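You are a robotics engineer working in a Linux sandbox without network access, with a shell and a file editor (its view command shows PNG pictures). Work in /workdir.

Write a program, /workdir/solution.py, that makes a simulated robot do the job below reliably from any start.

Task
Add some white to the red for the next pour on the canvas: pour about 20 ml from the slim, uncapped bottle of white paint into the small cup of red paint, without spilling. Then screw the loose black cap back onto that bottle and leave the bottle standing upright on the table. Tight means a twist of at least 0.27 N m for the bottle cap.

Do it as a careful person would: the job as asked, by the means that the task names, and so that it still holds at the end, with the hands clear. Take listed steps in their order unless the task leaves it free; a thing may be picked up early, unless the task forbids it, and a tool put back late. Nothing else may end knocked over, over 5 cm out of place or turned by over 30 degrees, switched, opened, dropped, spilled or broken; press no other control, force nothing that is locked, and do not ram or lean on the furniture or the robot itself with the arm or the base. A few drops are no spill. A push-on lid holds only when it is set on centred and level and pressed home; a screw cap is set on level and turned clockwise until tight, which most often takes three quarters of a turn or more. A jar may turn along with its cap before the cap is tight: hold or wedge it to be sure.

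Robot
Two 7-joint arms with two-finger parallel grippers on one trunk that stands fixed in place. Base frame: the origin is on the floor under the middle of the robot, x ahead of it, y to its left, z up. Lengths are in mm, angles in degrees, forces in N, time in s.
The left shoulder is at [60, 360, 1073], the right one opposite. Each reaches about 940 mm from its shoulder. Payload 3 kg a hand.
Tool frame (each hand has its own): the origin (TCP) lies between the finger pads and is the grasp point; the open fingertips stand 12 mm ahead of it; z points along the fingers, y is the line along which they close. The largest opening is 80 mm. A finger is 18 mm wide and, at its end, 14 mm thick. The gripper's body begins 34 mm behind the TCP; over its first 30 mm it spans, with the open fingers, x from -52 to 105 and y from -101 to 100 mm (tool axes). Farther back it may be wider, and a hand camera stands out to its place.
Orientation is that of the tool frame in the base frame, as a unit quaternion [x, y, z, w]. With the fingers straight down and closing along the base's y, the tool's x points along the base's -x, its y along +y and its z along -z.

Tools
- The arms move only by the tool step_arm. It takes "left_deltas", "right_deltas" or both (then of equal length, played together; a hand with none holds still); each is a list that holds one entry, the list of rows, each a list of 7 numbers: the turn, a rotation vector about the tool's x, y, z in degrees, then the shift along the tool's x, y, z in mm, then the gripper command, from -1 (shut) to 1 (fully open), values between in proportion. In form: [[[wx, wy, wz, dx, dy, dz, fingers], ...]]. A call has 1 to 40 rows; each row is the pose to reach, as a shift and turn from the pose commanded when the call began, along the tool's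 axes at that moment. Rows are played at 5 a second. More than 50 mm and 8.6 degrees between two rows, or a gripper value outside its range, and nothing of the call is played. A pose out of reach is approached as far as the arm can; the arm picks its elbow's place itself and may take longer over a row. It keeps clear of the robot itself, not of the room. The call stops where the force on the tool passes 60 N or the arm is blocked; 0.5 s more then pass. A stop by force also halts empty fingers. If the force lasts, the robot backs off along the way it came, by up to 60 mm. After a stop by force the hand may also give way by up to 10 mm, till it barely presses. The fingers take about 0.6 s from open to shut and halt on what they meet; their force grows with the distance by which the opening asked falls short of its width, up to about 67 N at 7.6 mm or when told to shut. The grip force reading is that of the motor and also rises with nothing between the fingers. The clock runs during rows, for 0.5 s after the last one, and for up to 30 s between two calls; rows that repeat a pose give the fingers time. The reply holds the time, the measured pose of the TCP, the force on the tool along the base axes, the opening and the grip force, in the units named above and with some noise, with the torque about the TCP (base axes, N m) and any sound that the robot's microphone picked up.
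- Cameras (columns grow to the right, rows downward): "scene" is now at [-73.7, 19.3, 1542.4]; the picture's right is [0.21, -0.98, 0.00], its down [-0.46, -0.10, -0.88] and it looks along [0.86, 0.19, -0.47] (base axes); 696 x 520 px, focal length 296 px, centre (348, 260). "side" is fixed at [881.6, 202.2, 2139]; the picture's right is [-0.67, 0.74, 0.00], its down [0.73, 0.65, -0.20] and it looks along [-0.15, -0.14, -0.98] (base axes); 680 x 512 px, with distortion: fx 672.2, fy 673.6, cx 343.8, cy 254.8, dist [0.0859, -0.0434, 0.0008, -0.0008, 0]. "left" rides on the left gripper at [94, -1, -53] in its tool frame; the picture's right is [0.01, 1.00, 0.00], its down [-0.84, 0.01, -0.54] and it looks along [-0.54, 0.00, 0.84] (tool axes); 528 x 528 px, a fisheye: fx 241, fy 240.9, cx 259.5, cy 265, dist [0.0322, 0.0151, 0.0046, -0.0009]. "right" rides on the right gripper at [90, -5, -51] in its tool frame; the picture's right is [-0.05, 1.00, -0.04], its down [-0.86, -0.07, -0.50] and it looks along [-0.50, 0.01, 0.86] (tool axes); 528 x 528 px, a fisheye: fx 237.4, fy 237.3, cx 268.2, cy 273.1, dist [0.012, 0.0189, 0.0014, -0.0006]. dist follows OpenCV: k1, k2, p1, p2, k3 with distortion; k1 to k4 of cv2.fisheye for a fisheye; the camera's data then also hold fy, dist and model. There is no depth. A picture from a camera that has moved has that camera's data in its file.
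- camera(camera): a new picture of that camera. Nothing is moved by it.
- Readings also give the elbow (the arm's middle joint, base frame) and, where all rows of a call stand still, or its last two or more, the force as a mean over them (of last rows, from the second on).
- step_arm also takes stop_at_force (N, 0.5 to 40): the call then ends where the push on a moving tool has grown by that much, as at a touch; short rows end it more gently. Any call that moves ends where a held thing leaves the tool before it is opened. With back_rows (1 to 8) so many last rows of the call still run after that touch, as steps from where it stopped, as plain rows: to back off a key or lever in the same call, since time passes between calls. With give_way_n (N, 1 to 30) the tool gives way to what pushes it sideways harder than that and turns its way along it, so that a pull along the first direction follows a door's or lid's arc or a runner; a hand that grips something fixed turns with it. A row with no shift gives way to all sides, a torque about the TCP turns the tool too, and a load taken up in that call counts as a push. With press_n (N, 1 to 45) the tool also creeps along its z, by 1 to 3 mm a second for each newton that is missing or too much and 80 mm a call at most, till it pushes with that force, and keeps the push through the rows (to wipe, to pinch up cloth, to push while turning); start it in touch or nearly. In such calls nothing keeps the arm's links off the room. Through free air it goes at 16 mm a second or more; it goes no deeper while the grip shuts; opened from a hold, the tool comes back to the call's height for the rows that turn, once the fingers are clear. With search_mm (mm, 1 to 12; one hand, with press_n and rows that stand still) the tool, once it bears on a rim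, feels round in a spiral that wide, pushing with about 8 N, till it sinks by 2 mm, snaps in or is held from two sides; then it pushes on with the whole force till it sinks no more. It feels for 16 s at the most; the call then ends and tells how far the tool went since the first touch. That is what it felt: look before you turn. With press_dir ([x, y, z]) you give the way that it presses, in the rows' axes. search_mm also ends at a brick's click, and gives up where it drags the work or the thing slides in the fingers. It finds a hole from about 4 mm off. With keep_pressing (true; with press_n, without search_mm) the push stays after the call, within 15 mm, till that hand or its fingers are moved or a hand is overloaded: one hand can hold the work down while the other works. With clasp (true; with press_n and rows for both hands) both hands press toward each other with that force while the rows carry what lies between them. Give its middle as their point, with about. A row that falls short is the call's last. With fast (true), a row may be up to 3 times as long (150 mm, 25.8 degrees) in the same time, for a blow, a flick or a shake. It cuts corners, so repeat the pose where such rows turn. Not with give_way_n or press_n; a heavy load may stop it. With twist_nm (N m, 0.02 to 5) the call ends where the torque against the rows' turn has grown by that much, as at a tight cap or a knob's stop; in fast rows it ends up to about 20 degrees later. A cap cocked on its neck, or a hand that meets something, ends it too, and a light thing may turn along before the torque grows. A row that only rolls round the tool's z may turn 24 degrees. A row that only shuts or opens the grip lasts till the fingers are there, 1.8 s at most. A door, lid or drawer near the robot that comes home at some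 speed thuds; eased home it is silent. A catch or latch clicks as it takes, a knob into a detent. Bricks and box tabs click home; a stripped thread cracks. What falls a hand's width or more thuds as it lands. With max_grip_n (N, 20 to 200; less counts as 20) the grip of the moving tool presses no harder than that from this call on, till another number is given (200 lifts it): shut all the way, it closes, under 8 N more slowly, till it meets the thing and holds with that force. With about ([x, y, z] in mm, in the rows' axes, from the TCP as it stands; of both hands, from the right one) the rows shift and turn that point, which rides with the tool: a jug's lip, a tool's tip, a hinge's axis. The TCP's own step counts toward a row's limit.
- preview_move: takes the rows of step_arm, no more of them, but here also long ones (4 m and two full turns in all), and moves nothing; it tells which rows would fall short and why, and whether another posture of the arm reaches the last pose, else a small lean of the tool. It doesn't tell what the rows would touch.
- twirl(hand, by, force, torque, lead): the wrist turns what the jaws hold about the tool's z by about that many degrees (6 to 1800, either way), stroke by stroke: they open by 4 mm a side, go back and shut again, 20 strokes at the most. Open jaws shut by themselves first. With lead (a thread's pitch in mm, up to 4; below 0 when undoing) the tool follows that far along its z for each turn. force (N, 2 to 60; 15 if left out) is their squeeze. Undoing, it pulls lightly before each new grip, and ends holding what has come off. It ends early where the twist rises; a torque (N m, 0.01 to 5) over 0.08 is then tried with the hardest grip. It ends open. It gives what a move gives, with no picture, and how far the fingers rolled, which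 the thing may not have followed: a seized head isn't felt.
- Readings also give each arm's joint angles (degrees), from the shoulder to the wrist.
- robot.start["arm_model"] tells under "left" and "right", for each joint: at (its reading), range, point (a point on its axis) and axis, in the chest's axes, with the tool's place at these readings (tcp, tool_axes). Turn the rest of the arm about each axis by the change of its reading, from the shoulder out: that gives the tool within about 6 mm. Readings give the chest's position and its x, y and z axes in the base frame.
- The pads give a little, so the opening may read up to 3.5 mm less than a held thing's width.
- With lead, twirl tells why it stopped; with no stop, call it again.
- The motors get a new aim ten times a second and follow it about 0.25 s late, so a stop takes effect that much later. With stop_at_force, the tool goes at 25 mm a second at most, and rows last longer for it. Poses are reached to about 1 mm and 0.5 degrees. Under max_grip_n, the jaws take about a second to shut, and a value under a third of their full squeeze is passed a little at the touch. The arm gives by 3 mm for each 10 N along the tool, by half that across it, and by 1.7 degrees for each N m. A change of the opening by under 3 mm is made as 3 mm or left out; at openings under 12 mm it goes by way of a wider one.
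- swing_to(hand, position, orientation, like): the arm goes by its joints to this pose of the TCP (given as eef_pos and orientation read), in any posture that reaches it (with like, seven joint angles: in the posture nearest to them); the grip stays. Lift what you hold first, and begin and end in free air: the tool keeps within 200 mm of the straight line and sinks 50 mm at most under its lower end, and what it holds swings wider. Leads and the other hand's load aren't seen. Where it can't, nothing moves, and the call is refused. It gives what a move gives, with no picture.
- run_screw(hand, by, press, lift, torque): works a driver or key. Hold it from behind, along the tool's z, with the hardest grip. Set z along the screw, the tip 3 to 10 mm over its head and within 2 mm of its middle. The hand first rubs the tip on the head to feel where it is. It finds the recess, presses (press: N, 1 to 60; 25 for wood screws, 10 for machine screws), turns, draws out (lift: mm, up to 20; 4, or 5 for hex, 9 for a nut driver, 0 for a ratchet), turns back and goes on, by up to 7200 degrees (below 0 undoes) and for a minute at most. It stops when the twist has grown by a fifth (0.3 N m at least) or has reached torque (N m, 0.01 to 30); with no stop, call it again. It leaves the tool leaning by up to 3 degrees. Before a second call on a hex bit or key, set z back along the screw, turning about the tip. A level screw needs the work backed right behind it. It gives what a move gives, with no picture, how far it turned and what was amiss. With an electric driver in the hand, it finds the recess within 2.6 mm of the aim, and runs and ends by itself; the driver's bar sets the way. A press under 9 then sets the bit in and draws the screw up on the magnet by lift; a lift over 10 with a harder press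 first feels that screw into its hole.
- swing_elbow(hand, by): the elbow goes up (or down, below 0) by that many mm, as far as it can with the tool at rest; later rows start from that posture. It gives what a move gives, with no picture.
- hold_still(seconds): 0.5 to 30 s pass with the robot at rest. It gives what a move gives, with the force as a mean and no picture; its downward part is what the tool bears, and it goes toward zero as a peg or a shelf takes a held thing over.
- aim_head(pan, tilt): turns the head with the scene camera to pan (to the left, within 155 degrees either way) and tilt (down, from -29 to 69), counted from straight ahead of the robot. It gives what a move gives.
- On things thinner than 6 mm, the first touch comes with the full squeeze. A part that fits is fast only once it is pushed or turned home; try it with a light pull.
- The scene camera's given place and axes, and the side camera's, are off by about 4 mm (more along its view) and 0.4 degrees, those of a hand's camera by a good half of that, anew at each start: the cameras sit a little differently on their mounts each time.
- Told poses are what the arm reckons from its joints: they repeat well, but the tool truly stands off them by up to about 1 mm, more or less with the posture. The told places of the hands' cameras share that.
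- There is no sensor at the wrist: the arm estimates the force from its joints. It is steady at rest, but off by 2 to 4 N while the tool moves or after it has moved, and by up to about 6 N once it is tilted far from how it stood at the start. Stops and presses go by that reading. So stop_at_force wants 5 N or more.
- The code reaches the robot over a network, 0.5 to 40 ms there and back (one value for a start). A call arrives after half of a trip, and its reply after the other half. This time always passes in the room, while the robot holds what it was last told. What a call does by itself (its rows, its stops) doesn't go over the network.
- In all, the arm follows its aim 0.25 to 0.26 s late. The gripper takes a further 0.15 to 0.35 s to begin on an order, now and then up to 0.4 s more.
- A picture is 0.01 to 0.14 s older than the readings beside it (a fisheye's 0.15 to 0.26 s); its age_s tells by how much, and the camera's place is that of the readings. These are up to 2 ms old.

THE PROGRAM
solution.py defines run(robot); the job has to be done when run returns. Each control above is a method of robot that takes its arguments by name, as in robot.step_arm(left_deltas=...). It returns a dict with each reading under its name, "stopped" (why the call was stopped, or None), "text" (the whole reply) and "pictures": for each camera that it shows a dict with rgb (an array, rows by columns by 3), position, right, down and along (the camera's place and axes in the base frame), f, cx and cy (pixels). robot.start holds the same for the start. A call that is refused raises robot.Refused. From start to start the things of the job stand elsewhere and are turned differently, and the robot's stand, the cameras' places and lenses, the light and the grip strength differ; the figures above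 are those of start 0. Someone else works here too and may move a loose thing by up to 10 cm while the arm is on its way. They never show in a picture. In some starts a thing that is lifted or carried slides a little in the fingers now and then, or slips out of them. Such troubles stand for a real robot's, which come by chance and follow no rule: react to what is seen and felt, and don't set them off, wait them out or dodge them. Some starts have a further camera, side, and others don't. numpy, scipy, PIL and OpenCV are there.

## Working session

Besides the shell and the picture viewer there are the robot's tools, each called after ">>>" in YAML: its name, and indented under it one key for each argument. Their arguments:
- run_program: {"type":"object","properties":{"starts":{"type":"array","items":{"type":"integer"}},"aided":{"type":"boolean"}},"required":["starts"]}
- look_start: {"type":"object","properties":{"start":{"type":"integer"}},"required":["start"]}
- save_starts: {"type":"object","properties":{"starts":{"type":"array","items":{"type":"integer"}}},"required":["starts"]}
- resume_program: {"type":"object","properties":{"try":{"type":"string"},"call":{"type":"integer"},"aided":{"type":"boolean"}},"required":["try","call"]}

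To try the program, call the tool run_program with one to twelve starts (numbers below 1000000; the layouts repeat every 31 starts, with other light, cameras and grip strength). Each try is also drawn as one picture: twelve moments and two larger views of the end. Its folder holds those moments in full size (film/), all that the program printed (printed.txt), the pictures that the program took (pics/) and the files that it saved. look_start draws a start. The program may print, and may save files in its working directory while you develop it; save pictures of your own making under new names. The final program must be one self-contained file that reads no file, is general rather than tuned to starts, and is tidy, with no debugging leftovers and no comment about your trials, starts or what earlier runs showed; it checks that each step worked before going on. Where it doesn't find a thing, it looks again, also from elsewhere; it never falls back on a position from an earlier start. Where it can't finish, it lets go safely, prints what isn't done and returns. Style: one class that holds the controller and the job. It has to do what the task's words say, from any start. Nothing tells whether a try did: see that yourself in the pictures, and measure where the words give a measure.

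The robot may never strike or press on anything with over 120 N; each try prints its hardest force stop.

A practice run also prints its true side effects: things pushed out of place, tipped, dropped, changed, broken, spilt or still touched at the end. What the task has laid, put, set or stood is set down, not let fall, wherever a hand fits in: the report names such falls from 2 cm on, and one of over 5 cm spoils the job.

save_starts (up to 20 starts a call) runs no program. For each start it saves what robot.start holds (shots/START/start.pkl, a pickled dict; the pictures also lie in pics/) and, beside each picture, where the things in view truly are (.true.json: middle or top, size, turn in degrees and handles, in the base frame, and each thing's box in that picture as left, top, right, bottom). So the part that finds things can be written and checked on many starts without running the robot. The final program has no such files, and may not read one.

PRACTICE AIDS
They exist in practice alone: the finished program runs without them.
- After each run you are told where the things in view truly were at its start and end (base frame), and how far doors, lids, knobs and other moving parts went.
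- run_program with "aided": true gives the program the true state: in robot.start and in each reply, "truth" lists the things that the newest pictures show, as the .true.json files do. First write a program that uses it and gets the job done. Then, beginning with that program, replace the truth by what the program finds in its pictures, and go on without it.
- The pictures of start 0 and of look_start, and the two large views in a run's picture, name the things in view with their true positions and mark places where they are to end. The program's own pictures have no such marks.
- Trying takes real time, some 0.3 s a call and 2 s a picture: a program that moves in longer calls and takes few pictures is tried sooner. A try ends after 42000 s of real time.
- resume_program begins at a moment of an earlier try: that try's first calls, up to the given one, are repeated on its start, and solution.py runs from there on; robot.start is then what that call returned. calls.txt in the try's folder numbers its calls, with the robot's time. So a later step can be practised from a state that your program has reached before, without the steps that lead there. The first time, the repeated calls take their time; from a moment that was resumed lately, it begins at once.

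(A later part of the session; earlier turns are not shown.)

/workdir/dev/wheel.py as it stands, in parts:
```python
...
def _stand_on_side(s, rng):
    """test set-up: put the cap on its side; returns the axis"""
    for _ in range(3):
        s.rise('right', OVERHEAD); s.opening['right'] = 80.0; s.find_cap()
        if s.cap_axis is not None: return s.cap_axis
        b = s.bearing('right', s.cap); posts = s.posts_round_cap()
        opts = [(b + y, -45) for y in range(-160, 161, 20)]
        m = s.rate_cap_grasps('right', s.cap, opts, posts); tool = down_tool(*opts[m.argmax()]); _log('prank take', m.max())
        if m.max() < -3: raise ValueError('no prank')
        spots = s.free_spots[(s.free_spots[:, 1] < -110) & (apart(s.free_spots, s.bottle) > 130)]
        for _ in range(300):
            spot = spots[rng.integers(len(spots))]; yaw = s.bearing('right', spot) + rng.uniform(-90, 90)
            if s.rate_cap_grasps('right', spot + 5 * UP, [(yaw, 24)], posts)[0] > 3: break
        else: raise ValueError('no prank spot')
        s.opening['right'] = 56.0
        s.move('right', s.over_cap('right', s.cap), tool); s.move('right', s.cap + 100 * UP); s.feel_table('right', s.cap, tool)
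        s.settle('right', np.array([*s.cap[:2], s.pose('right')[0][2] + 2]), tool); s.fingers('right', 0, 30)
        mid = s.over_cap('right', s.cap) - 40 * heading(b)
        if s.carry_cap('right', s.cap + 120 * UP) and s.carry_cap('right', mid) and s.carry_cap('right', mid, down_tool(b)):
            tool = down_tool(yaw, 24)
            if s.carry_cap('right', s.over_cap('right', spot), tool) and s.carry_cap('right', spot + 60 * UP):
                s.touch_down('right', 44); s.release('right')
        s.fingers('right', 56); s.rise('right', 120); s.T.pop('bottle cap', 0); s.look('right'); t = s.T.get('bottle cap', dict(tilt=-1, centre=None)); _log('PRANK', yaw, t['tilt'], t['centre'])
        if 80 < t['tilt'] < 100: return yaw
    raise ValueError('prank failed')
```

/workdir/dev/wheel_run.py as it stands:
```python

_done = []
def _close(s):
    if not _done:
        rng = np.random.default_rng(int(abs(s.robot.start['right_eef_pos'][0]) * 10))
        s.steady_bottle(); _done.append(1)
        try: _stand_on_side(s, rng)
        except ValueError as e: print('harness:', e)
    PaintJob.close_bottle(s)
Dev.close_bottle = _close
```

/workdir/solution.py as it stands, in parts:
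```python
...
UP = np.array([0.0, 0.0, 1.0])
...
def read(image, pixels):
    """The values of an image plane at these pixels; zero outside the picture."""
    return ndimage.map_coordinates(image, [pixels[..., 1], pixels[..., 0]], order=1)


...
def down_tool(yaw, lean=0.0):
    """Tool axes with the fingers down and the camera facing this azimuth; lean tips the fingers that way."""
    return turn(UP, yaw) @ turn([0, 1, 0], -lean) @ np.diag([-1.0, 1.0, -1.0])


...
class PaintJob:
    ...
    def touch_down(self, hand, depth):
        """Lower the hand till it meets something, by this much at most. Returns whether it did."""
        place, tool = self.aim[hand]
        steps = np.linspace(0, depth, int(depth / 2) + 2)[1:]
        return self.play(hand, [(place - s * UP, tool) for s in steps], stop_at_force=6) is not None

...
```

>>> run_program:
  starts: [3010,3012,3013,3016,3017,3018,3020,3023]
  aided: true

```text
start 3010: the program ran to its end; ended at 136 s after 111 calls; force stops 0; side effects: bottle white/cap on the floor; bottle white is still touched; picture: runs/051_start3010/film.png
truly, at the start (base frame, mm): white paint bottle middle [762.0, -169.0, 870.0], turned -5.0 degrees; red paint cup middle [869.0, -4.0, 820.0], turned -41.0 degrees; bottle cap middle [788.0, -240.0, 801.0], turned -100.0 degrees
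truly, at the end (base frame, mm): white paint bottle middle [770.0, -46.0, 870.0], turned 2.0 degrees; red paint cup middle [869.0, -4.0, 820.0], turned -41.0 degrees; green paint cup middle [1062.0, -3.0, 820.0], turned -122.0 degrees; green-tipped stir stick middle [1066.0, 20.0, 841.0], turned 80.0 degrees; scale middle [1002.0, -246.0, 802.0], turned -80.0 degrees; scale tare button middle [927.0, -316.0, 813.0], slid to -0.0 (shut 0.0, open 2.0); sponge middle [917.0, -410.0, 810.0]; blue-tipped stir stick middle [1132.0, -78.0, 839.0], turned -146.0 degrees; blue paint cup middle [1149.0, -66.0, 820.0], turned -42.0 degrees; spray bottle trigger middle [1096.0, -454.0, 960.0], turned to -0.0 degrees (shut 0.0, open 20.0)
truly, parts that move: scale tare button slides from 0 (shut) to 2 (open) mm: -0 at the start, -0 to -0 on the way, -0 at the end; spray bottle trigger turns from 0 (shut) to 20 (open) degrees: -0 at the start, -0 to -0 on the way, -0 at the end; orange pot lid turns from 0 (shut) to 130 (open) degrees: -0 at the start, -0 to -0 on the way, -0 at the end
Traceback (most recent call last):
  File "solution.py", line 1647, in _close
    try: _stand_on_side(s, rng)
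         ~~~~~~~~~~~~~~^^^^^^^^
  File "solution.py", line 1621, in _stand_on_side
    b = s.bearing('right', s.cap); posts = s.posts_round_cap()
  File "solution.py", line 743, in bearing
    return azimuth(place - self.arms[hand].points[0])
                   ~~~~~~^~~~~~~~~~~~~~~~~~~~~~~~~~~
TypeError: unsupported operand type(s) for -: 'NoneType' and 'float'

start 3012: the program ran to its end; ended at 460 s after 270 calls; force stops 0; side effects: none; picture: runs/051_start3012/film.png
truly, at the start (base frame, mm): white paint bottle middle [677.0, 175.0, 883.0], turned 106.0 degrees; red paint cup middle [873.0, 321.0, 833.0], turned -35.0 degrees; bottle cap middle [766.0, -138.0, 815.0], turned -107.0 degrees; scale tare button middle [911.0, -168.0, 826.0], slid to -0.0 (shut 0.0, open 2.0)
truly, at the end (base frame, mm): white paint bottle middle [724.0, 0.0, 883.0], turned 99.0 degrees; red paint cup middle [873.0, 321.0, 833.0], turned -35.0 degrees
truly, parts that move: scale tare button slides from 0 (shut) to 2 (open) mm: -0 at the start, -0 to -0 on the way, -0 at the end; spray bottle trigger turns from 0 (shut) to 20 (open) degrees: -0 at the start, -0 to -0 on the way, -0 at the end; orange pot lid turns from 0 (shut) to 130 (open) degrees: -0 at the start, -0 to -0 on the way, -0 at the end; purple pot lid turns from 0 (shut) to 130 (open) degrees: -0 at the start, -0 to -0 on the way, -0 at the end
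harness: prank failed
Done: about 20 ml poured, the cap is tight and the bottle stands.

start 3013: the program ran to its end; ended at 526 s after 341 calls; force stops 0; side effects: none; picture: runs/051_start3013/film.png
truly, at the start (base frame, mm): white paint bottle middle [757.0, 182.0, 883.0], turned 3.0 degrees; red paint cup middle [781.0, 342.0, 833.0], turned -62.0 degrees; bottle cap middle [789.0, -118.0, 815.0], turned -138.0 degrees
truly, at the end (base frame, mm): white paint bottle middle [741.0, 0.0, 883.0], turned -8.0 degrees; red paint cup middle [781.0, 342.0, 833.0], turned -62.0 degrees
truly, parts that move: scale tare button slides from 0 (shut) to 2 (open) mm: -0 at the start, -0 to -0 on the way, -0 at the end; spray bottle trigger turns from 0 (shut) to 20 (open) degrees: -0 at the start, -0 to -0 on the way, -0 at the end
harness: prank failed
Setback in screwing the cap on: the bottle didn't come down on the table
Done: about 20 ml poured, the cap is tight and the bottle stands.

start 3016: the program ran to its end; ended at 449 s after 273 calls; force stops 0; side effects: none; picture: runs/051_start3016/film.png
truly, at the start (base frame, mm): white paint bottle middle [826.0, -55.0, 880.0], turned 169.0 degrees; red paint cup middle [770.0, 282.0, 830.0], turned 130.0 degrees; bottle cap middle [752.0, -156.0, 811.0], turned -141.0 degrees
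truly, at the end (base frame, mm): white paint bottle middle [710.0, -1.0, 880.0], turned -177.0 degrees; red paint cup middle [770.0, 282.0, 830.0], turned 130.0 degrees
truly, parts that move: scale tare button slides from 0 (shut) to 2 (open) mm: -0 at the start, -0 to -0 on the way, -0 at the end; spray bottle trigger turns from 0 (shut) to 20 (open) degrees: -0 at the start, -0 to -0 on the way, -0 at the end; orange pot lid turns from 0 (shut) to 130 (open) degrees: -0 at the start, -0 to -0 on the way, -0 at the end
harness: prank failed
Done: about 20 ml poured, the cap is tight and the bottle stands.

start 3017: the program ran to its end; ended at 351 s after 238 calls; force stops 0; side effects: none; picture: runs/051_start3017/film.png
truly, at the start (base frame, mm): white paint bottle middle [669.0, -193.0, 868.0], turned -106.0 degrees; red paint cup middle [818.0, 385.0, 818.0], turned -105.0 degrees; bottle cap middle [769.0, -160.0, 800.0], turned -33.0 degrees; green-tipped stir stick middle [905.0, 148.0, 840.0], turned 107.0 degrees; green paint cup middle [912.0, 125.0, 818.0], turned -95.0 degrees; sponge middle [945.0, -344.0, 808.0]; scale tare button middle [934.0, -200.0, 811.0], slid to -0.0 (shut 0.0, open 2.0)
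truly, at the end (base frame, mm): white paint bottle middle [724.0, -210.0, 868.0], turned -109.0 degrees; red paint cup middle [818.0, 385.0, 818.0], turned -105.0 degrees; bottle cap middle [724.0, -210.0, 940.0], turned -73.0 degrees
truly, parts that move: scale tare button slides from 0 (shut) to 2 (open) mm: -0 at the start, -0 to -0 on the way, -0 at the end; spray bottle trigger turns from 0 (shut) to 20 (open) degrees: -0 at the start, -0 to -0 on the way, -0 at the end
harness: no prank
Done: about 20 ml poured, the cap is tight and the bottle stands.

start 3018: the program ran to its end; ended at 545 s after 359 calls; force stops 0; side effects: none; picture: runs/051_start3018/film.png
truly, at the start (base frame, mm): white paint bottle middle [710.0, 51.0, 871.0], turned 130.0 degrees; red paint cup middle [793.0, 80.0, 821.0], turned 126.0 degrees; bottle cap middle [765.0, -193.0, 803.0], turned -153.0 degrees
truly, at the end (base frame, mm): white paint bottle middle [739.0, -15.0, 871.0], turned 159.0 degrees; red paint cup middle [793.0, 80.0, 821.0], turned 126.0 degrees
truly, parts that move: scale tare button slides from 0 (shut) to 2 (open) mm: -0 at the start, -0 to -0 on the way, -0 at the end; spray bottle trigger turns from 0 (shut) to 20 (open) degrees: -0 at the start, -0 to -0 on the way, -0 at the end; orange pot lid turns from 0 (shut) to 130 (open) degrees: -0 at the start, -0 to -0 on the way, -0 at the end
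harness: prank failed
Setback in screwing the cap on: the bottle has slid in the fingers
Done: about 20 ml poured, the cap is tight and the bottle stands.

start 3020: the program ran to its end; ended at 463 s after 280 calls; force stops 0; side effects: none; picture: runs/051_start3020/film.png
truly, at the start (base frame, mm): white paint bottle middle [711.0, -131.0, 882.0], turned 157.0 degrees; red paint cup middle [744.0, 317.0, 832.0], turned 140.0 degrees; bottle cap middle [770.0, -233.0, 813.0], turned -151.0 degrees
truly, at the end (base frame, mm): white paint bottle middle [752.0, -31.0, 882.0], turned 169.0 degrees; red paint cup middle [744.0, 317.0, 832.0], turned 140.0 degrees
truly, parts that move: scale tare button slides from 0 (shut) to 2 (open) mm: -0 at the start, -0 to -0 on the way, -0 at the end; spray bottle trigger turns from 0 (shut) to 20 (open) degrees: -0 at the start, -0 to -0 on the way, -0 at the end; orange pot lid turns from 0 (shut) to 130 (open) degrees: -0 at the start, -0 to -0 on the way, -0 at the end
harness: prank failed
Done: about 20 ml poured, the cap is tight and the bottle stands.

start 3023: the program ran to its end; ended at 603 s after 559 calls; force stops 0; side effects: bottle white/cap on the floor; picture: runs/051_start3023/film.png
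truly, at the start (base frame, mm): white paint bottle middle [755.0, -153.0, 868.0], turned -56.0 degrees; red paint cup middle [837.0, 156.0, 818.0], turned -58.0 degrees; bottle cap middle [768.0, -226.0, 799.0], turned -77.0 degrees; green-tipped stir stick middle [919.0, 23.0, 839.0], turned 122.0 degrees
truly, at the end (base frame, mm): white paint bottle middle [741.0, 1.0, 868.0], turned -27.0 degrees; red paint cup middle [837.0, 156.0, 818.0], turned -58.0 degrees
truly, parts that move: scale tare button slides from 0 (shut) to 2 (open) mm: -0 at the start, -0 to -0 on the way, -0 at the end; spray bottle trigger turns from 0 (shut) to 20 (open) degrees: -0 at the start, -0 to -0 on the way, -0 at the end; orange pot lid turns from 0 (shut) to 130 (open) degrees: -0 at the start, -0 to -0 on the way, -0 at the end
harness: prank failed
Setback in screwing the cap on: the cap isn't to be seen
Setback in screwing the cap on: the cap isn't to be seen
Setback in screwing the cap on: the cap isn't to be seen
Setback in screwing the cap on: the cap isn't to be seen
Setback in screwing the cap on: the cap isn't to be seen
Not done: screwing the cap on, seeing the capped bottle stand (about 20 ml poured).
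```

```bash
cd /workdir && cp solution_048.py solution.py; for s in 3010 3012 3013 3016 3017 3018 3020 3023; do echo == $s; W=100 ./lg 51 $s "PRANK|find_wheel|plan_cap_tip|> turn_cap|make_room|held thing|= tighten" | head -12; done
```

```text
== 3010
60 84.9      step_arm ['heard: thud', 'stopped in row 19 (right hand): the held thing left the tool;
63 87.3 PRANK 45.30 180 (848 -318 801)
78 115.3      step_arm ['heard: thud', 'stopped in row 22 (right hand): the held thing left the tool
81 117.7 PRANK 70.89 -1 None
111 135.4   = find_wheel ([763 -169 793.9] -102.50 0.46)
== 3012
73 103.2 PRANK 78.21 -1 None
100 152.7 PRANK 95.48 180 (773 -178 815)
127 203.2 PRANK -39.43 180 (757 -245 815)
153 238.6 > turn_cap_over
256 441.2   = tighten_cap True
== 3013
63 79      step_arm ['stopped in row 5 (right hand): the held thing left the tool; the commanded pos
67 82 PRANK 37.85 180 (790 -87 815)
83 109.6      step_arm ['heard: thud', 'stopped in row 8 (right hand): the held thing left the tool;
86 111.9 PRANK 51.91 0 (750 -67 815)
113 157.8 PRANK -2.98 -1 None
205 284.8      step_arm ['stopped in row 9 (right hand): the held thing left the tool; the commanded
226 310.5 > turn_cap_over
327 507.7   = tighten_cap True
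== 3016
74 102.8 PRANK -3.96 180 (785 -196 811)
100 151.4 PRANK 90.94 -1 None
127 201.2 PRANK 55.76 180 (782 -190 811)
153 235.3 > turn_cap_over
259 432   = tighten_cap True
== 3017
77 106.2      step_arm ['heard: thud', 'stopped in row 15 (right hand): the held thing left the tool
80 108.5 PRANK 88.97 0 (790 50 800)
110 127.4   = find_wheel ([734.5 -91.5 791.8] -50 0.53)
124 149 > make_room
224 332.5   = tighten_cap True
== 3018
72 103.1 PRANK 58.87 180 (669 -214 803)
100 153.1 PRANK 71.58 -1 None
137 207.5 PRANK -9.32 -1 None
243 334.5 > turn_cap_over
345 526.9   = tighten_cap True
== 3020
73 102.9 PRANK 78.98 180 (777 -228 813)
105 157.2 PRANK -68.79 180 (819 -280 813)
132 207.1 PRANK 80.57 180 (798 -168 813)
165 248.6 > turn_cap_over
266 445.2   = tighten_cap True
== 3023
59 77.6      step_arm ['heard: thud', 'stopped in row 4 (right hand): the held thing left the tool; 
62 80.2 PRANK 82.99 180 (787 -208 799)
77 110.1      step_arm ['heard: thud', 'stopped in row 16 (right hand): the held thing left the tool
80 112.4 PRANK 47.45 0 (783 -230 799)
96 141.5      step_arm ['heard: thud, thud', 'stopped in row 21 (right hand): the held thing left th
99 144.1 PRANK 93.60 -1 None
137 172.6   = find_wheel ([712.5 -127.5 792] -137.50 0.47)
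187 225.8   = find_wheel ([804 -78 792] -105 0.38)
239 275.9   = find_wheel ([712 -127.5 792.1] -132.50 0.44)
289 328.1   = find_wheel ([803.5 -78 792.1] -105 0.37)
343 379.7   = find_wheel ([712 -126.5 792.1] -135 0.44)
393 431.1   = find_wheel ([912.5 -396 792.1] -165 0.39)
```

```bash
cd /workdir && n=$(grep -n "! stand_bottle" runs/051_start3013/log.txt | head -1 | cut -d: -f1); sed -n "$((n-22)),$((n+16))p" runs/051_start3013/log.txt | sed 's/cup\[[^]]*\] t0 *//; s/the force on the tool changed.*"\]/FORCE/' | cut -c1-140; python - <<'E'
s=open('dev/wheel.py').read()
s=s.replace("spot + 5 * UP, [(yaw, 24)]","spot + 14 * UP, [(yaw, 31)]").replace("down_tool(yaw, 24)","down_tool(yaw, 31)").replace("s.touch_down('right', 44)","s.touch_down('right', 33)")
s=s.replace("        if s.cap_axis is not None","        if s.cap is None: raise ValueError('cap lost')\n        if s.cap_axis is not None")
open('dev/wheel.py','w').write(s)
E
cat src/*.py dev/trace.py dev/wheel.py dev/wheel_run.py > solution.py; python -c "import solution"
```

```text
94 123.4 > touch_down right 38.40
95 126.8      step_arm ["stopped in row 14 (right hand): FORCE [751.1 -66.4 820.6] [-3.1 0.3 0.7] 55.60
95 126.8   = touch_down True
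95 126.8   = feel_table True
104 142.9 > touch_down right 44
105 148.0   = touch_down False
113 157.8 pic 26 r217 right [754.5 -254.5 922.9] 55.80
113 157.8 PRANK -2.98 -1 None
113 157.8 > close_bottle
113 157.8 > steady_bottle
113 157.8 > move_bottle wait
113 157.8   = plan_stand {merit=24.45 spot=[725.0 -240.0 806.5] yaw=-20.05}
117 165.1 pic 27 r229 left [710.6 45.1 945.6] 50.20
117 165.1   = match_wires ([0.2 -0.7 92.5 -0.5] 0.60)
117 165.1   = check_grip None
117 165.1 > stand_bottle [725.0 -240.0 806.5] -20.05
119 169.6 > touch_down left 37.00
120 171.4      step_arm ["stopped in row 6 (left hand): FORCE [725.1 -238.9 881.8] [-1.9 -0.2 -0.6] 50.20
120 171.4   = touch_down True
120 171.4 > touch_down left 30.85
121 172.7      step_arm ["stopped in row 4 (left hand): FORCE [725.2 -238.9 881.8] [-2.0 0.0 -0.5] 50.20
121 172.7   = touch_down True
122 174.4 ! stand_bottle RuntimeError("the bottle didn't come down on the table")
122 174.4 ! move_bottle RuntimeError("the bottle didn't come down on the table")
122 174.4 ! steady_bottle RuntimeError("the bottle didn't come down on the table")
122 174.4 ! close_bottle RuntimeError("the bottle didn't come down on the table")
122 174.4 > let_go
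122 174.4 > clear_hand right
123 175.5 > stand_bottle [710.0 45.0 806.5] 12.16
126 181.4 > touch_down left 107.00
128 192.4      step_arm ["stopped in row 10 (left hand): FORCE [709.1 45.1 865.8] [-0.5 -0.8 0.6] 50.20
128 192.4   = touch_down True
128 192.4 > release_bottle
134 198.2 pic 28 r272 left [708.6 45.3 865.6] 66.10 bottle[709.0, 45.0, 883.0] t0 cap[731.0, -244.0, 815.0] t180
134 198.2   = match_wires ([-1.0 -0.7 94.1 0.0] 0.68)
135 199.7   = release_bottle left
135 199.7 > clear_hand left
138 207.4 > survey
141 210.1 pic 29 r281 left [599.7 289.2 1098.7] 80.10 bottle[709.0, 45.0, 883.0] t0 cap[731.0, -244.0, 815.0] t180
```

>>> run_program:
  starts: [3001,3004,3005,3008,3012,3016,3020]
  aided: true

```text
start 3001: the program ran to its end; ended at 458 s after 308 calls; force stops 0; side effects: none; picture: runs/052_start3001/film.png
truly, at the start (base frame, mm): white paint bottle middle [875.0, 30.0, 883.0], turned 160.0 degrees; red paint cup middle [726.0, 195.0, 833.0], turned -147.0 degrees; bottle cap middle [833.0, -131.0, 815.0], turned -108.0 degrees; scale tare button middle [960.0, -144.0, 826.0], slid to -0.0 (shut 0.0, open 2.0)
truly, at the end (base frame, mm): white paint bottle middle [785.0, -91.0, 883.0], turned 163.0 degrees; red paint cup middle [726.0, 195.0, 833.0], turned -147.0 degrees
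truly, parts that move: scale tare button slides from 0 (shut) to 2 (open) mm: -0 at the start, -0 to -0 on the way, -0 at the end; orange pot lid turns from 0 (shut) to 130 (open) degrees: -0 at the start, -0 to -0 on the way, -0 at the end; spray bottle trigger turns from 0 (shut) to 20 (open) degrees: -0 at the start, -0 to -0 on the way, -0 at the end
Done: about 20 ml poured, the cap is tight and the bottle stands.

start 3004: the program ran to its end; ended at 616 s after 564 calls; force stops 0; side effects: none; picture: runs/052_start3004/film.png
truly, at the start (base frame, mm): white paint bottle middle [727.0, 5.0, 874.0], turned -138.0 degrees; red paint cup middle [742.0, 262.0, 824.0], turned -64.0 degrees; bottle cap middle [830.0, -172.0, 806.0], turned -119.0 degrees
truly, at the end (base frame, mm): white paint bottle middle [783.0, -85.0, 874.0], turned -123.0 degrees; red paint cup middle [742.0, 262.0, 824.0], turned -64.0 degrees
truly, parts that move: scale tare button slides from 0 (shut) to 2 (open) mm: -0 at the start, -0 to -0 on the way, -0 at the end; spray bottle trigger turns from 0 (shut) to 20 (open) degrees: -0 at the start, -0 to -0 on the way, -0 at the end
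Setback in screwing the cap on: the cap isn't to be seen
Setback in screwing the cap on: the cap isn't to be seen
Setback in screwing the cap on: the cap isn't to be seen
Setback in screwing the cap on: the cap isn't to be seen
Setback in screwing the cap on: the cap isn't to be seen
Not done: screwing the cap on, seeing the capped bottle stand (about 20 ml poured).

start 3005: the program ran to its end; ended at 354 s after 221 calls; force stops 0; side effects: none; picture: runs/052_start3005/film.png
truly, at the start (base frame, mm): white paint bottle middle [757.0, 57.0, 873.0], turned -149.0 degrees; red paint cup middle [753.0, 226.0, 823.0], turned 149.0 degrees; bottle cap middle [839.0, -141.0, 804.0], turned -56.0 degrees
truly, at the end (base frame, mm): white paint bottle middle [754.0, 1.0, 873.0], turned -151.0 degrees; red paint cup middle [753.0, 226.0, 823.0], turned 149.0 degrees
truly, parts that move: scale tare button slides from 0 (shut) to 2 (open) mm: -0 at the start, -0 to -0 on the way, -0 at the end; spray bottle trigger turns from 0 (shut) to 20 (open) degrees: -0 at the start, -0 to -0 on the way, -0 at the end
Done: about 20 ml poured, the cap is tight and the bottle stands.

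start 3008: the program ran to its end; ended at 798 s after 785 calls; force stops 0; side effects: none; picture: runs/052_start3008/film.png
truly, at the start (base frame, mm): white paint bottle middle [742.0, -72.0, 885.0], turned -102.0 degrees; red paint cup middle [704.0, 222.0, 835.0], turned 44.0 degrees; bottle cap middle [755.0, -220.0, 816.0], turned -73.0 degrees
truly, at the end (base frame, mm): white paint bottle middle [721.0, 1.0, 885.0], turned -78.0 degrees; red paint cup middle [704.0, 222.0, 835.0], turned 44.0 degrees
truly, parts that move: scale tare button slides from 0 (shut) to 2 (open) mm: -0 at the start, -0 to -0 on the way, -0 at the end; spray bottle trigger turns from 0 (shut) to 20 (open) degrees: -0 at the start, -0 to -0 on the way, -0 at the end; orange pot lid turns from 0 (shut) to 130 (open) degrees: -0 at the start, -0 to -0 on the way, -0 at the end
Setback in screwing the cap on: the cap isn't to be seen
Setback in screwing the cap on: the cap isn't to be seen
Setback in screwing the cap on: the cap isn't to be seen
Setback in screwing the cap on: the cap isn't to be seen
Setback in screwing the cap on: the cap isn't to be seen
Not done: screwing the cap on, seeing the capped bottle stand (about 20 ml poured).

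start 3012: the program ran to its end; ended at 339 s after 226 calls; force stops 0; side effects: none; picture: runs/052_start3012/film.png
truly, at the start (base frame, mm): white paint bottle middle [677.0, 175.0, 883.0], turned 106.0 degrees; red paint cup middle [873.0, 321.0, 833.0], turned -35.0 degrees; bottle cap middle [766.0, -138.0, 815.0], turned -107.0 degrees; scale tare button middle [911.0, -168.0, 826.0], slid to -0.0 (shut 0.0, open 2.0)
truly, at the end (base frame, mm): white paint bottle middle [721.0, 1.0, 883.0], turned 98.0 degrees; red paint cup middle [873.0, 321.0, 833.0], turned -35.0 degrees
truly, parts that move: scale tare button slides from 0 (shut) to 2 (open) mm: -0 at the start, -0 to -0 on the way, -0 at the end; spray bottle trigger turns from 0 (shut) to 20 (open) degrees: -0 at the start, -0 to -0 on the way, -0 at the end; orange pot lid turns from 0 (shut) to 130 (open) degrees: -0 at the start, -0 to -0 on the way, -0 at the end; purple pot lid turns from 0 (shut) to 130 (open) degrees: -0 at the start, -0 to -0 on the way, -0 at the end
Done: about 20 ml poured, the cap is tight and the bottle stands.

start 3016: the program ran to its end; ended at 489 s after 311 calls; force stops 0; side effects: none; picture: runs/052_start3016/film.png
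truly, at the start (base frame, mm): white paint bottle middle [826.0, -55.0, 880.0], turned 169.0 degrees; red paint cup middle [770.0, 282.0, 830.0], turned 130.0 degrees; bottle cap middle [752.0, -156.0, 811.0], turned -141.0 degrees
truly, at the end (base frame, mm): white paint bottle middle [709.0, 1.0, 880.0], turned -178.0 degrees; red paint cup middle [770.0, 282.0, 830.0], turned 130.0 degrees
truly, parts that move: scale tare button slides from 0 (shut) to 2 (open) mm: -0 at the start, -0 to -0 on the way, -0 at the end; spray bottle trigger turns from 0 (shut) to 20 (open) degrees: -0 at the start, -0 to -0 on the way, -0 at the end; orange pot lid turns from 0 (shut) to 130 (open) degrees: -0 at the start, -0 to -0 on the way, -0 at the end
Done: about 20 ml poured, the cap is tight and the bottle stands.

start 3020: the program ran to its end; ended at 337 s after 231 calls; force stops 0; side effects: none; picture: runs/052_start3020/film.png
truly, at the start (base frame, mm): white paint bottle middle [711.0, -131.0, 882.0], turned 157.0 degrees; red paint cup middle [744.0, 317.0, 832.0], turned 140.0 degrees; bottle cap middle [770.0, -233.0, 813.0], turned -151.0 degrees
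truly, at the end (base frame, mm): white paint bottle middle [753.0, -31.0, 882.0], turned 170.0 degrees; red paint cup middle [744.0, 317.0, 832.0], turned 140.0 degrees
truly, parts that move: scale tare button slides from 0 (shut) to 2 (open) mm: -0 at the start, -0 to -0 on the way, -0 at the end; spray bottle trigger turns from 0 (shut) to 20 (open) degrees: -0 at the start, -0 to -0 on the way, -0 at the end; orange pot lid turns from 0 (shut) to 130 (open) degrees: -0 at the start, -0 to -0 on the way, -0 at the end
Done: about 20 ml poured, the cap is tight and the bottle stands.
```

```bash
cd /workdir && cp solution_048.py solution.py; for s in 3001 3004 3005 3008 3012 3016 3020; do echo == $s; W=100 ./lg 52 $s "PRANK|find_wheel|plan_cap_tip|> turn_cap|make_room|held thing|= tighten" | head -12; done
```

```text
== 3001
77 103.1 PRANK -39.29 180 (799 -169 815)
103 151.3 PRANK -69.28 90 (770 -259 822)
142 181.5   = find_wheel ([770.5 -260 806.1] -70 0.83)
142 181.5   = plan_cap_tip {merit=25 yaw=-70 lean=0 tipped={place=[770.5 -260 806.1] yaw=-70 lean=-4
184 240.3 > turn_cap_over
294 440.3   = tighten_cap True
== 3004
76 104.6 PRANK 94.49 180 (833 -179 806)
107 154.2 PRANK -25.17 90 (830 -228 813)
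146 184.7   = find_wheel ([832.5 -227.5 797.6] -27.50 0.58)
196 236.9   = find_wheel ([832.5 -226.5 797.6] -25 0.55)
248 287.4   = find_wheel ([833 -226.5 797.6] -25 0.56)
298 341.1   = find_wheel ([833 -226 797.6] -25 0.55)
350 391.7   = find_wheel ([832.5 -225.5 797.6] -22.50 0.54)
400 444.4   = find_wheel ([693.5 -102 797.6] -172.50 0.54)
451 493.8   = find_wheel ([833 -225.5 797.4] -25 0.54)
501 546.2   = find_wheel ([833 -226 797.4] -22.50 0.54)
553 596.5   = find_wheel ([833.5 -225.5 797.3] -22.50 0.50)
== 3005
75 104.4 PRANK 56.16 180 (779 -237 804)
103 155.5 PRANK -51.60 90 (819 -226 811)
142 188.1   = find_wheel ([820.5 -225 797.4] -47.50 0.71)
142 188.1   = plan_cap_tip {merit=16 yaw=132.50 lean=0 tipped={place=[820.5 -225 797.4] yaw=132.50 l
207 335.8   = tighten_cap True
== 3008
72 100.3 PRANK 55.33 180 (773 -279 816)
99 145.4 PRANK 29.28 180 (712 -163 816)
130 195.2 PRANK 72.70 90 (818 -117 824)
169 226.6   = find_wheel ([823.5 -118.5 808.7] -117.50 0.63)
169 226.6   = plan_cap_tip {merit=-159 yaw=-117.50 lean=0 tipped={place=[823.5 -118.5 808.7] yaw=-11
169 226.6 > make_room
208 259.9   = find_wheel ([820.5 -117 808.7] -112.50 0.58)
258 310.3   = find_wheel ([823.5 -119 808.7] -120 0.61)
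309 360   = find_wheel ([816 -115 808.8] -92.50 0.54)
359 412   = find_wheel ([816.5 -115 808.8] -87.50 0.54)
415 464.1   = find_wheel ([816.5 -115 808.8] -87.50 0.49)
451 489.2   = find_wheel ([816.5 -115 808.8] -90 0.48)
== 3012
76 102.1 PRANK 78.21 -1 None
103 150.9 PRANK 95.48 90 (768 -205 822)
142 181.6   = find_wheel ([767.5 -205 806.6] -85 0.87)
142 181.6   = plan_cap_tip {merit=21.97 yaw=-85 lean=0 tipped={place=[767.5 -205 806.6] yaw=-85 lean
212 320.4   = tighten_cap True
== 3016
72 99.6 PRANK -3.96 180 (771 -191 811)
100 148.8 PRANK 90.94 -1 None
128 198.3 PRANK 55.76 90 (756 -207 819)
167 228   = find_wheel ([758 -207 803.7] -125 0.83)
167 228   = plan_cap_tip {merit=14.37 yaw=55 lean=16 tipped={place=[758 -207 803.7] yaw=55 lean=-26}
202 280.7 > turn_cap_over
297 471.3   = tighten_cap True
== 3020
73 101.2 PRANK 78.98 180 (786 -240 813)
105 154 PRANK 80.57 88 (784 -194 821)
144 185.2   = find_wheel ([786 -193 806.5] -97.50 0.81)
144 185.2   = plan_cap_tip {merit=2.34 yaw=-97.50 lean=0 tipped={place=[786 -193 806.5] yaw=-97.50 l
217 319.3   = tighten_cap True
```

```bash
cd /workdir && ls && wc -l src/*.py && grep -n "0\.62" src/*.py && diff <(cat src_048/*.py) <(cat src/*.py) | head -400
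```

```text
audit.py
cam.py
dev
disp.py
dv.py
e1.py
e2.py
e3.py
e4.py
e5.py
e6.py
e7.py
ed.py
edges_46.png
end_40.png
endview.py
events.py
k2.py
kin.py
lc
lg
lib.py
lv.py
mkmaps.py
mkw
mont.py
pics
pk.py
pl.py
runs
shots
side_1041.png
simplan.py
simplan2.py
smoke.py
solution.py
solution_041.py
solution_048.py
src
src_025
src_032
src_034
src_036
src_041
src_048
src_old
start0
stick.py
summ.py
t.py
t1.py
t10.py
t11.py
t12.py
t13.py
t14.py
t15.py
t16.py
t17.py
t18.py
t19.py
t2.py
t20.py
t20b.py
t21.py
t22.py
t23.py
t24.py
t25.py
t26.py
t27.py
t28.py
t29.py
t3.py
t30.py
t31.py
t32.py
t33.py
t34.py
t4.py
t5.py
t6.py
t7.py
t8.py
t9.py
v
wg.py
wh.py
wh2.py
wheels_50.png
wheelset.pkl
wv.py
   15 src/a_base.py
   36 src/b_const.py
  143 src/c_geom.py
   73 src/d_arm.py
  320 src/e_see.py
  329 src/m_job.py
  147 src/n_look.py
  149 src/o_bottle.py
  105 src/p_pour.py
  226 src/q_cap.py
 1543 total
src/n_look.py:105:        if score > 0.62:
483c483
< def match_wires(view, wires, start, stages, faint=0.012, dark_inside=False):
---
> def match_wires(views, wires, start, stages, faint=0.012, dark_inside=False):
489,493c489,500
<     power = 1 if dark_inside else 2
<     down, across = np.gradient(np.log(cv2.GaussianBlur(view.grey, (0, 0), 1.2) + 20))
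<     slope = across + 1j * down
<     field = view.valid * np.abs(slope) / np.hypot(np.abs(slope), faint) * np.exp(1j * power * np.angle(slope))
<     best = np.array(start, float)
---
>     def edges(view):
>         down, across = np.gradient(np.log(cv2.GaussianBlur(view.grey, (0, 0), 1.2) + 20))
>         slope = across + 1j * down
>         return view.valid * np.abs(slope) / np.hypot(np.abs(slope), faint) * np.exp(1j * power * np.angle(slope))
> 
>     def agreement(view, field, points, along):
>         pixels = project(view, points)
>         normal = (unit(project(view, points + 0.1 * along) - pixels) @ [-1j, 1]) ** power
>         return (read(field.real, pixels) * normal.real + read(field.imag, pixels) * normal.imag).mean(1)
> 
>     power, best = 1 if dark_inside else 2, np.array(start, float)
>     sights = [(view, edges(view)) for view in views]
499,501c506
<             pixels = project(view, places + points)
<             normal = (unit(project(view, places + points + 0.1 * along) - pixels) @ [-1j, 1]) ** power
<             scores = (read(field.real, pixels) * normal.real + read(field.imag, pixels) * normal.imag).mean(1)
---
>             scores = np.mean([agreement(*sight, places + points, along) for sight in sights], 0)
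506a512,534
> def find_wheel(views, cells, allowed):
>     """Look for the cap standing on its side like a wheel: its upper half shows as a band lighter than the table.
> 
>     cells is a millimetre grid on the table. Returns the place under the cap, the azimuth of its axis, and how
>     well it shows (0 to 1).
>     """
>     image = np.median([np.log(read(view.grey, project(view, cells + 1.8 * CAP_RADIUS * UP)) + 10) for view in views], 0)
>     dark = ndimage.maximum_filter(image, 37) < np.median(image[allowed]) + 0.9
>     blobs = cv2.GaussianBlur(image, (0, 0), 5) - cv2.GaussianBlur(image, (0, 0), 9)
>     peaks = (blobs == ndimage.maximum_filter(blobs, 15)) & dark & allowed
>     points, along = wire_model([(CAP_RADIUS, -CAP_HEIGHT / 2, -60, 60, 9), (CAP_RADIUS, CAP_HEIGHT / 2, 60, -60, 9)],
>                                (3, CAP_RADIUS, -5, 5, 5))
>     wires, frame = [part @ turn(UP, 90).T for part in (points, along)], turn([1, 0, 0], 90)
>     stages = [((6, 0, 6, 90), (2, 1, 2, 15)), ((1.5, 0, 1.5, 10), (0.5, 1, 0.5, 2.5))]
>     found = None, None, 0.0
>     for place in cells[peaks][np.argsort(-blobs[peaks])[:10]]:
>         around = [seen_from(view, place + CAP_RADIUS * UP, frame) for view in views]
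>         pose, score = match_wires(around, wires, [0, 0, 0, 0], stages, faint=0.02, dark_inside=True)
>         if score > found[2]:
>             found = place + [pose[0], -pose[2], 0], pose[3] - 90, score
>     return found
> 
> 
589a618
>         self.cap_axis = None  # its azimuth, where the cap stands on its side
838a868,874
>     def rate_cap_grasps(self, hand, place, options, posts):
>         """The merit of coming down on a cap at this place with each of these (yaw, lean)."""
>         stops = (self.over_cap(hand, place), place + 120 * UP, place + 60 * UP, place + CAP_HEIGHT * UP)
>         paths = [[(stop, down_tool(*option)) for stop in stops] for option in options]
>         slack, room, _ = self.rate(hand, [self.down_posture(hand, place, yaw) for yaw, _ in options], paths, posts)
>         return self.merit(slack, room + 5)
> 
847,851c883
<         stops = (self.over_cap(hand, place), place + 120 * UP, place + 60 * UP, place + CAP_HEIGHT * UP)
<         paths = [[(stop, down_tool(*option)) for stop in stops] for option in options]
<         slack, room, _ = self.rate(hand, [self.down_posture(hand, place, yaw) for yaw, _ in options], paths,
<                                    [] if alone else self.posts_round_cap())
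<         merit, costs = self.merit(slack, room + 5), []
---
>         merit, costs = self.rate_cap_grasps(hand, place, options, [] if alone else self.posts_round_cap()), []
858a891,903
>     def plan_cap_tip(self):
>         """For a cap on its side: the best way to take it across its axis, with the way to put it down tipped over."""
>         posts = self.posts_round_cap()
>         options = [((self.cap_axis + half + skew + 185) % 360 - 185, skew, *leans)
>                    for half in (0, 180) for skew in (0, -12, 12) for leans in ((0, -42), (16, -26), (21, -16))]
>         taking, leaving = (self.rate_cap_grasps("right", self.cap, [(way[0], way[end]) for way in options], posts)
>                            for end in (2, 3))
>         merit = np.minimum(taking, leaving)
>         best = np.argmax(np.where(merit > 0, np.minimum(merit, 12) - [abs(way[1]) for way in options], merit - 100))
>         yaw, _, lean, last_lean = options[best]
>         return SimpleNamespace(merit=merit[best], yaw=yaw, lean=lean,
>                                tipped=SimpleNamespace(place=self.cap, yaw=yaw, lean=last_lean))
> 
954c999,1002
<         """Look for the cap from above: first where it was, then along the table's front. Sightings add up."""
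---
>         """Look for the cap from above: first where it was, then along the table's front.
> 
>         Sightings add up. Where it isn't clearly seen lying flat, it is looked for on its side in all the views.
>         """
956c1004
<         self.cap, best, sightings = None, 0.25, []
---
>         self.cap, self.cap_axis, best, sightings, views = None, None, 0.25, [], []
962,963c1010,1012
<             top, score, _ = find_disc(self.look("right", shots=3), area + CAP_HEIGHT * UP, 170)
<             if self.behind_edge(top) > 0 and apart(top, self.bottle) > 38:
---
>             views.append(self.look("right", shots=3))
>             top, score, _ = find_disc(views[-1], area + CAP_HEIGHT * UP, 170)
>             if self.on_open_table(top):
969c1018,1026
<                 break
---
>                 return
>         cells = grid(np.arange(580, 930), np.arange(-460, 200), [self.table])[:, :, 0]
>         place, axis, score = find_wheel(views, cells, self.on_open_table(cells))
>         if score > 0.62:
>             self.cap, self.cap_axis = place, axis
> 
>     def on_open_table(self, places):
>         """Whether these places are on the table and beside the bottle."""
>         return (self.behind_edge(places) > 0) & (apart(places, self.bottle) > 38)
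988c1045
<             pose, score = match_wires(view, wires, [guess[0], *rim[1:], 0], [stage], faint=0.06, dark_inside=True)
---
>             pose, score = match_wires([view], wires, [guess[0], *rim[1:], 0], [stage], faint=0.06, dark_inside=True)
1002c1059
<             fits.append(match_wires(view, bottle_wires(), [*self.mouth, self.lean + change], stages))
---
>             fits.append(match_wires([view], bottle_wires(), [*self.mouth, self.lean + change], stages))
1267c1324
<         for _ in range(6):
---
>         for _ in range(8):
1310a1368,1375
>     def pinch_cap(self, plan):
>         """Feel for the table round the cap, and shut the right hand lightly on it. Returns whether it has it."""
>         tool, self.cap_lean, self.opening["right"] = down_tool(plan.yaw, plan.lean), plan.lean, 56.0
>         if self.feel_table("right", self.cap, tool):
>             self.settle("right", np.array([*self.cap[:2], self.pose("right")[0][2] + CAP_AHEAD - FINGER_AHEAD]), tool)
>             self.fingers("right", 0, LIGHT_GRIP)
>         return self.holds_cap("right")
> 
1312c1377,1380
<         """Pick up the cap. Returns whether the right hand holds it by its top, fingers straight down."""
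---
>         """Pick up the cap. Returns whether the right hand holds it by its top, fingers straight down.
> 
>         A cap that lies too far off, on its side or upturned is instead put right for the next call.
>         """
1318c1386
<         plan = self.plan_cap_grasp("right", self.cap)
---
>         plan = self.plan_cap_grasp("right", self.cap) if self.cap_axis is None else self.plan_cap_tip()
1322,1323c1390
<         tool = down_tool(plan.yaw, plan.lean)
<         self.move("right", self.over_cap("right", self.cap), tool)
---
>         self.move("right", self.over_cap("right", self.cap), down_tool(plan.yaw, plan.lean))
1324a1392,1394
>         if self.cap_axis is not None:
>             self.tip_cap_over(plan)
>             return False
1328,1333c1398,1399
<         self.cap, self.cap_lean, self.opening["right"] = self.on_table(top), plan.lean, 56.0
<         if not self.feel_table("right", self.cap, tool):
<             return False
<         self.settle("right", np.array([*self.cap[:2], self.pose("right")[0][2] + CAP_AHEAD - FINGER_AHEAD]), tool)
<         self.fingers("right", 0, LIGHT_GRIP)
<         if plan.lean and self.holds_cap("right") and self.draw_cap_near():
---
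>         self.cap = self.on_table(top)
>         if self.pinch_cap(plan) and plan.lean and self.draw_cap_near():
1343a1410,1415
> 
>     def tip_cap_over(self, plan):
>         """Tip the cap that stands on its side so far that it settles on one of its faces."""
>         if self.pinch_cap(plan):
>             self.lay_cap("right", plan.tipped, [])
>         self.fingers("right", 56)
```

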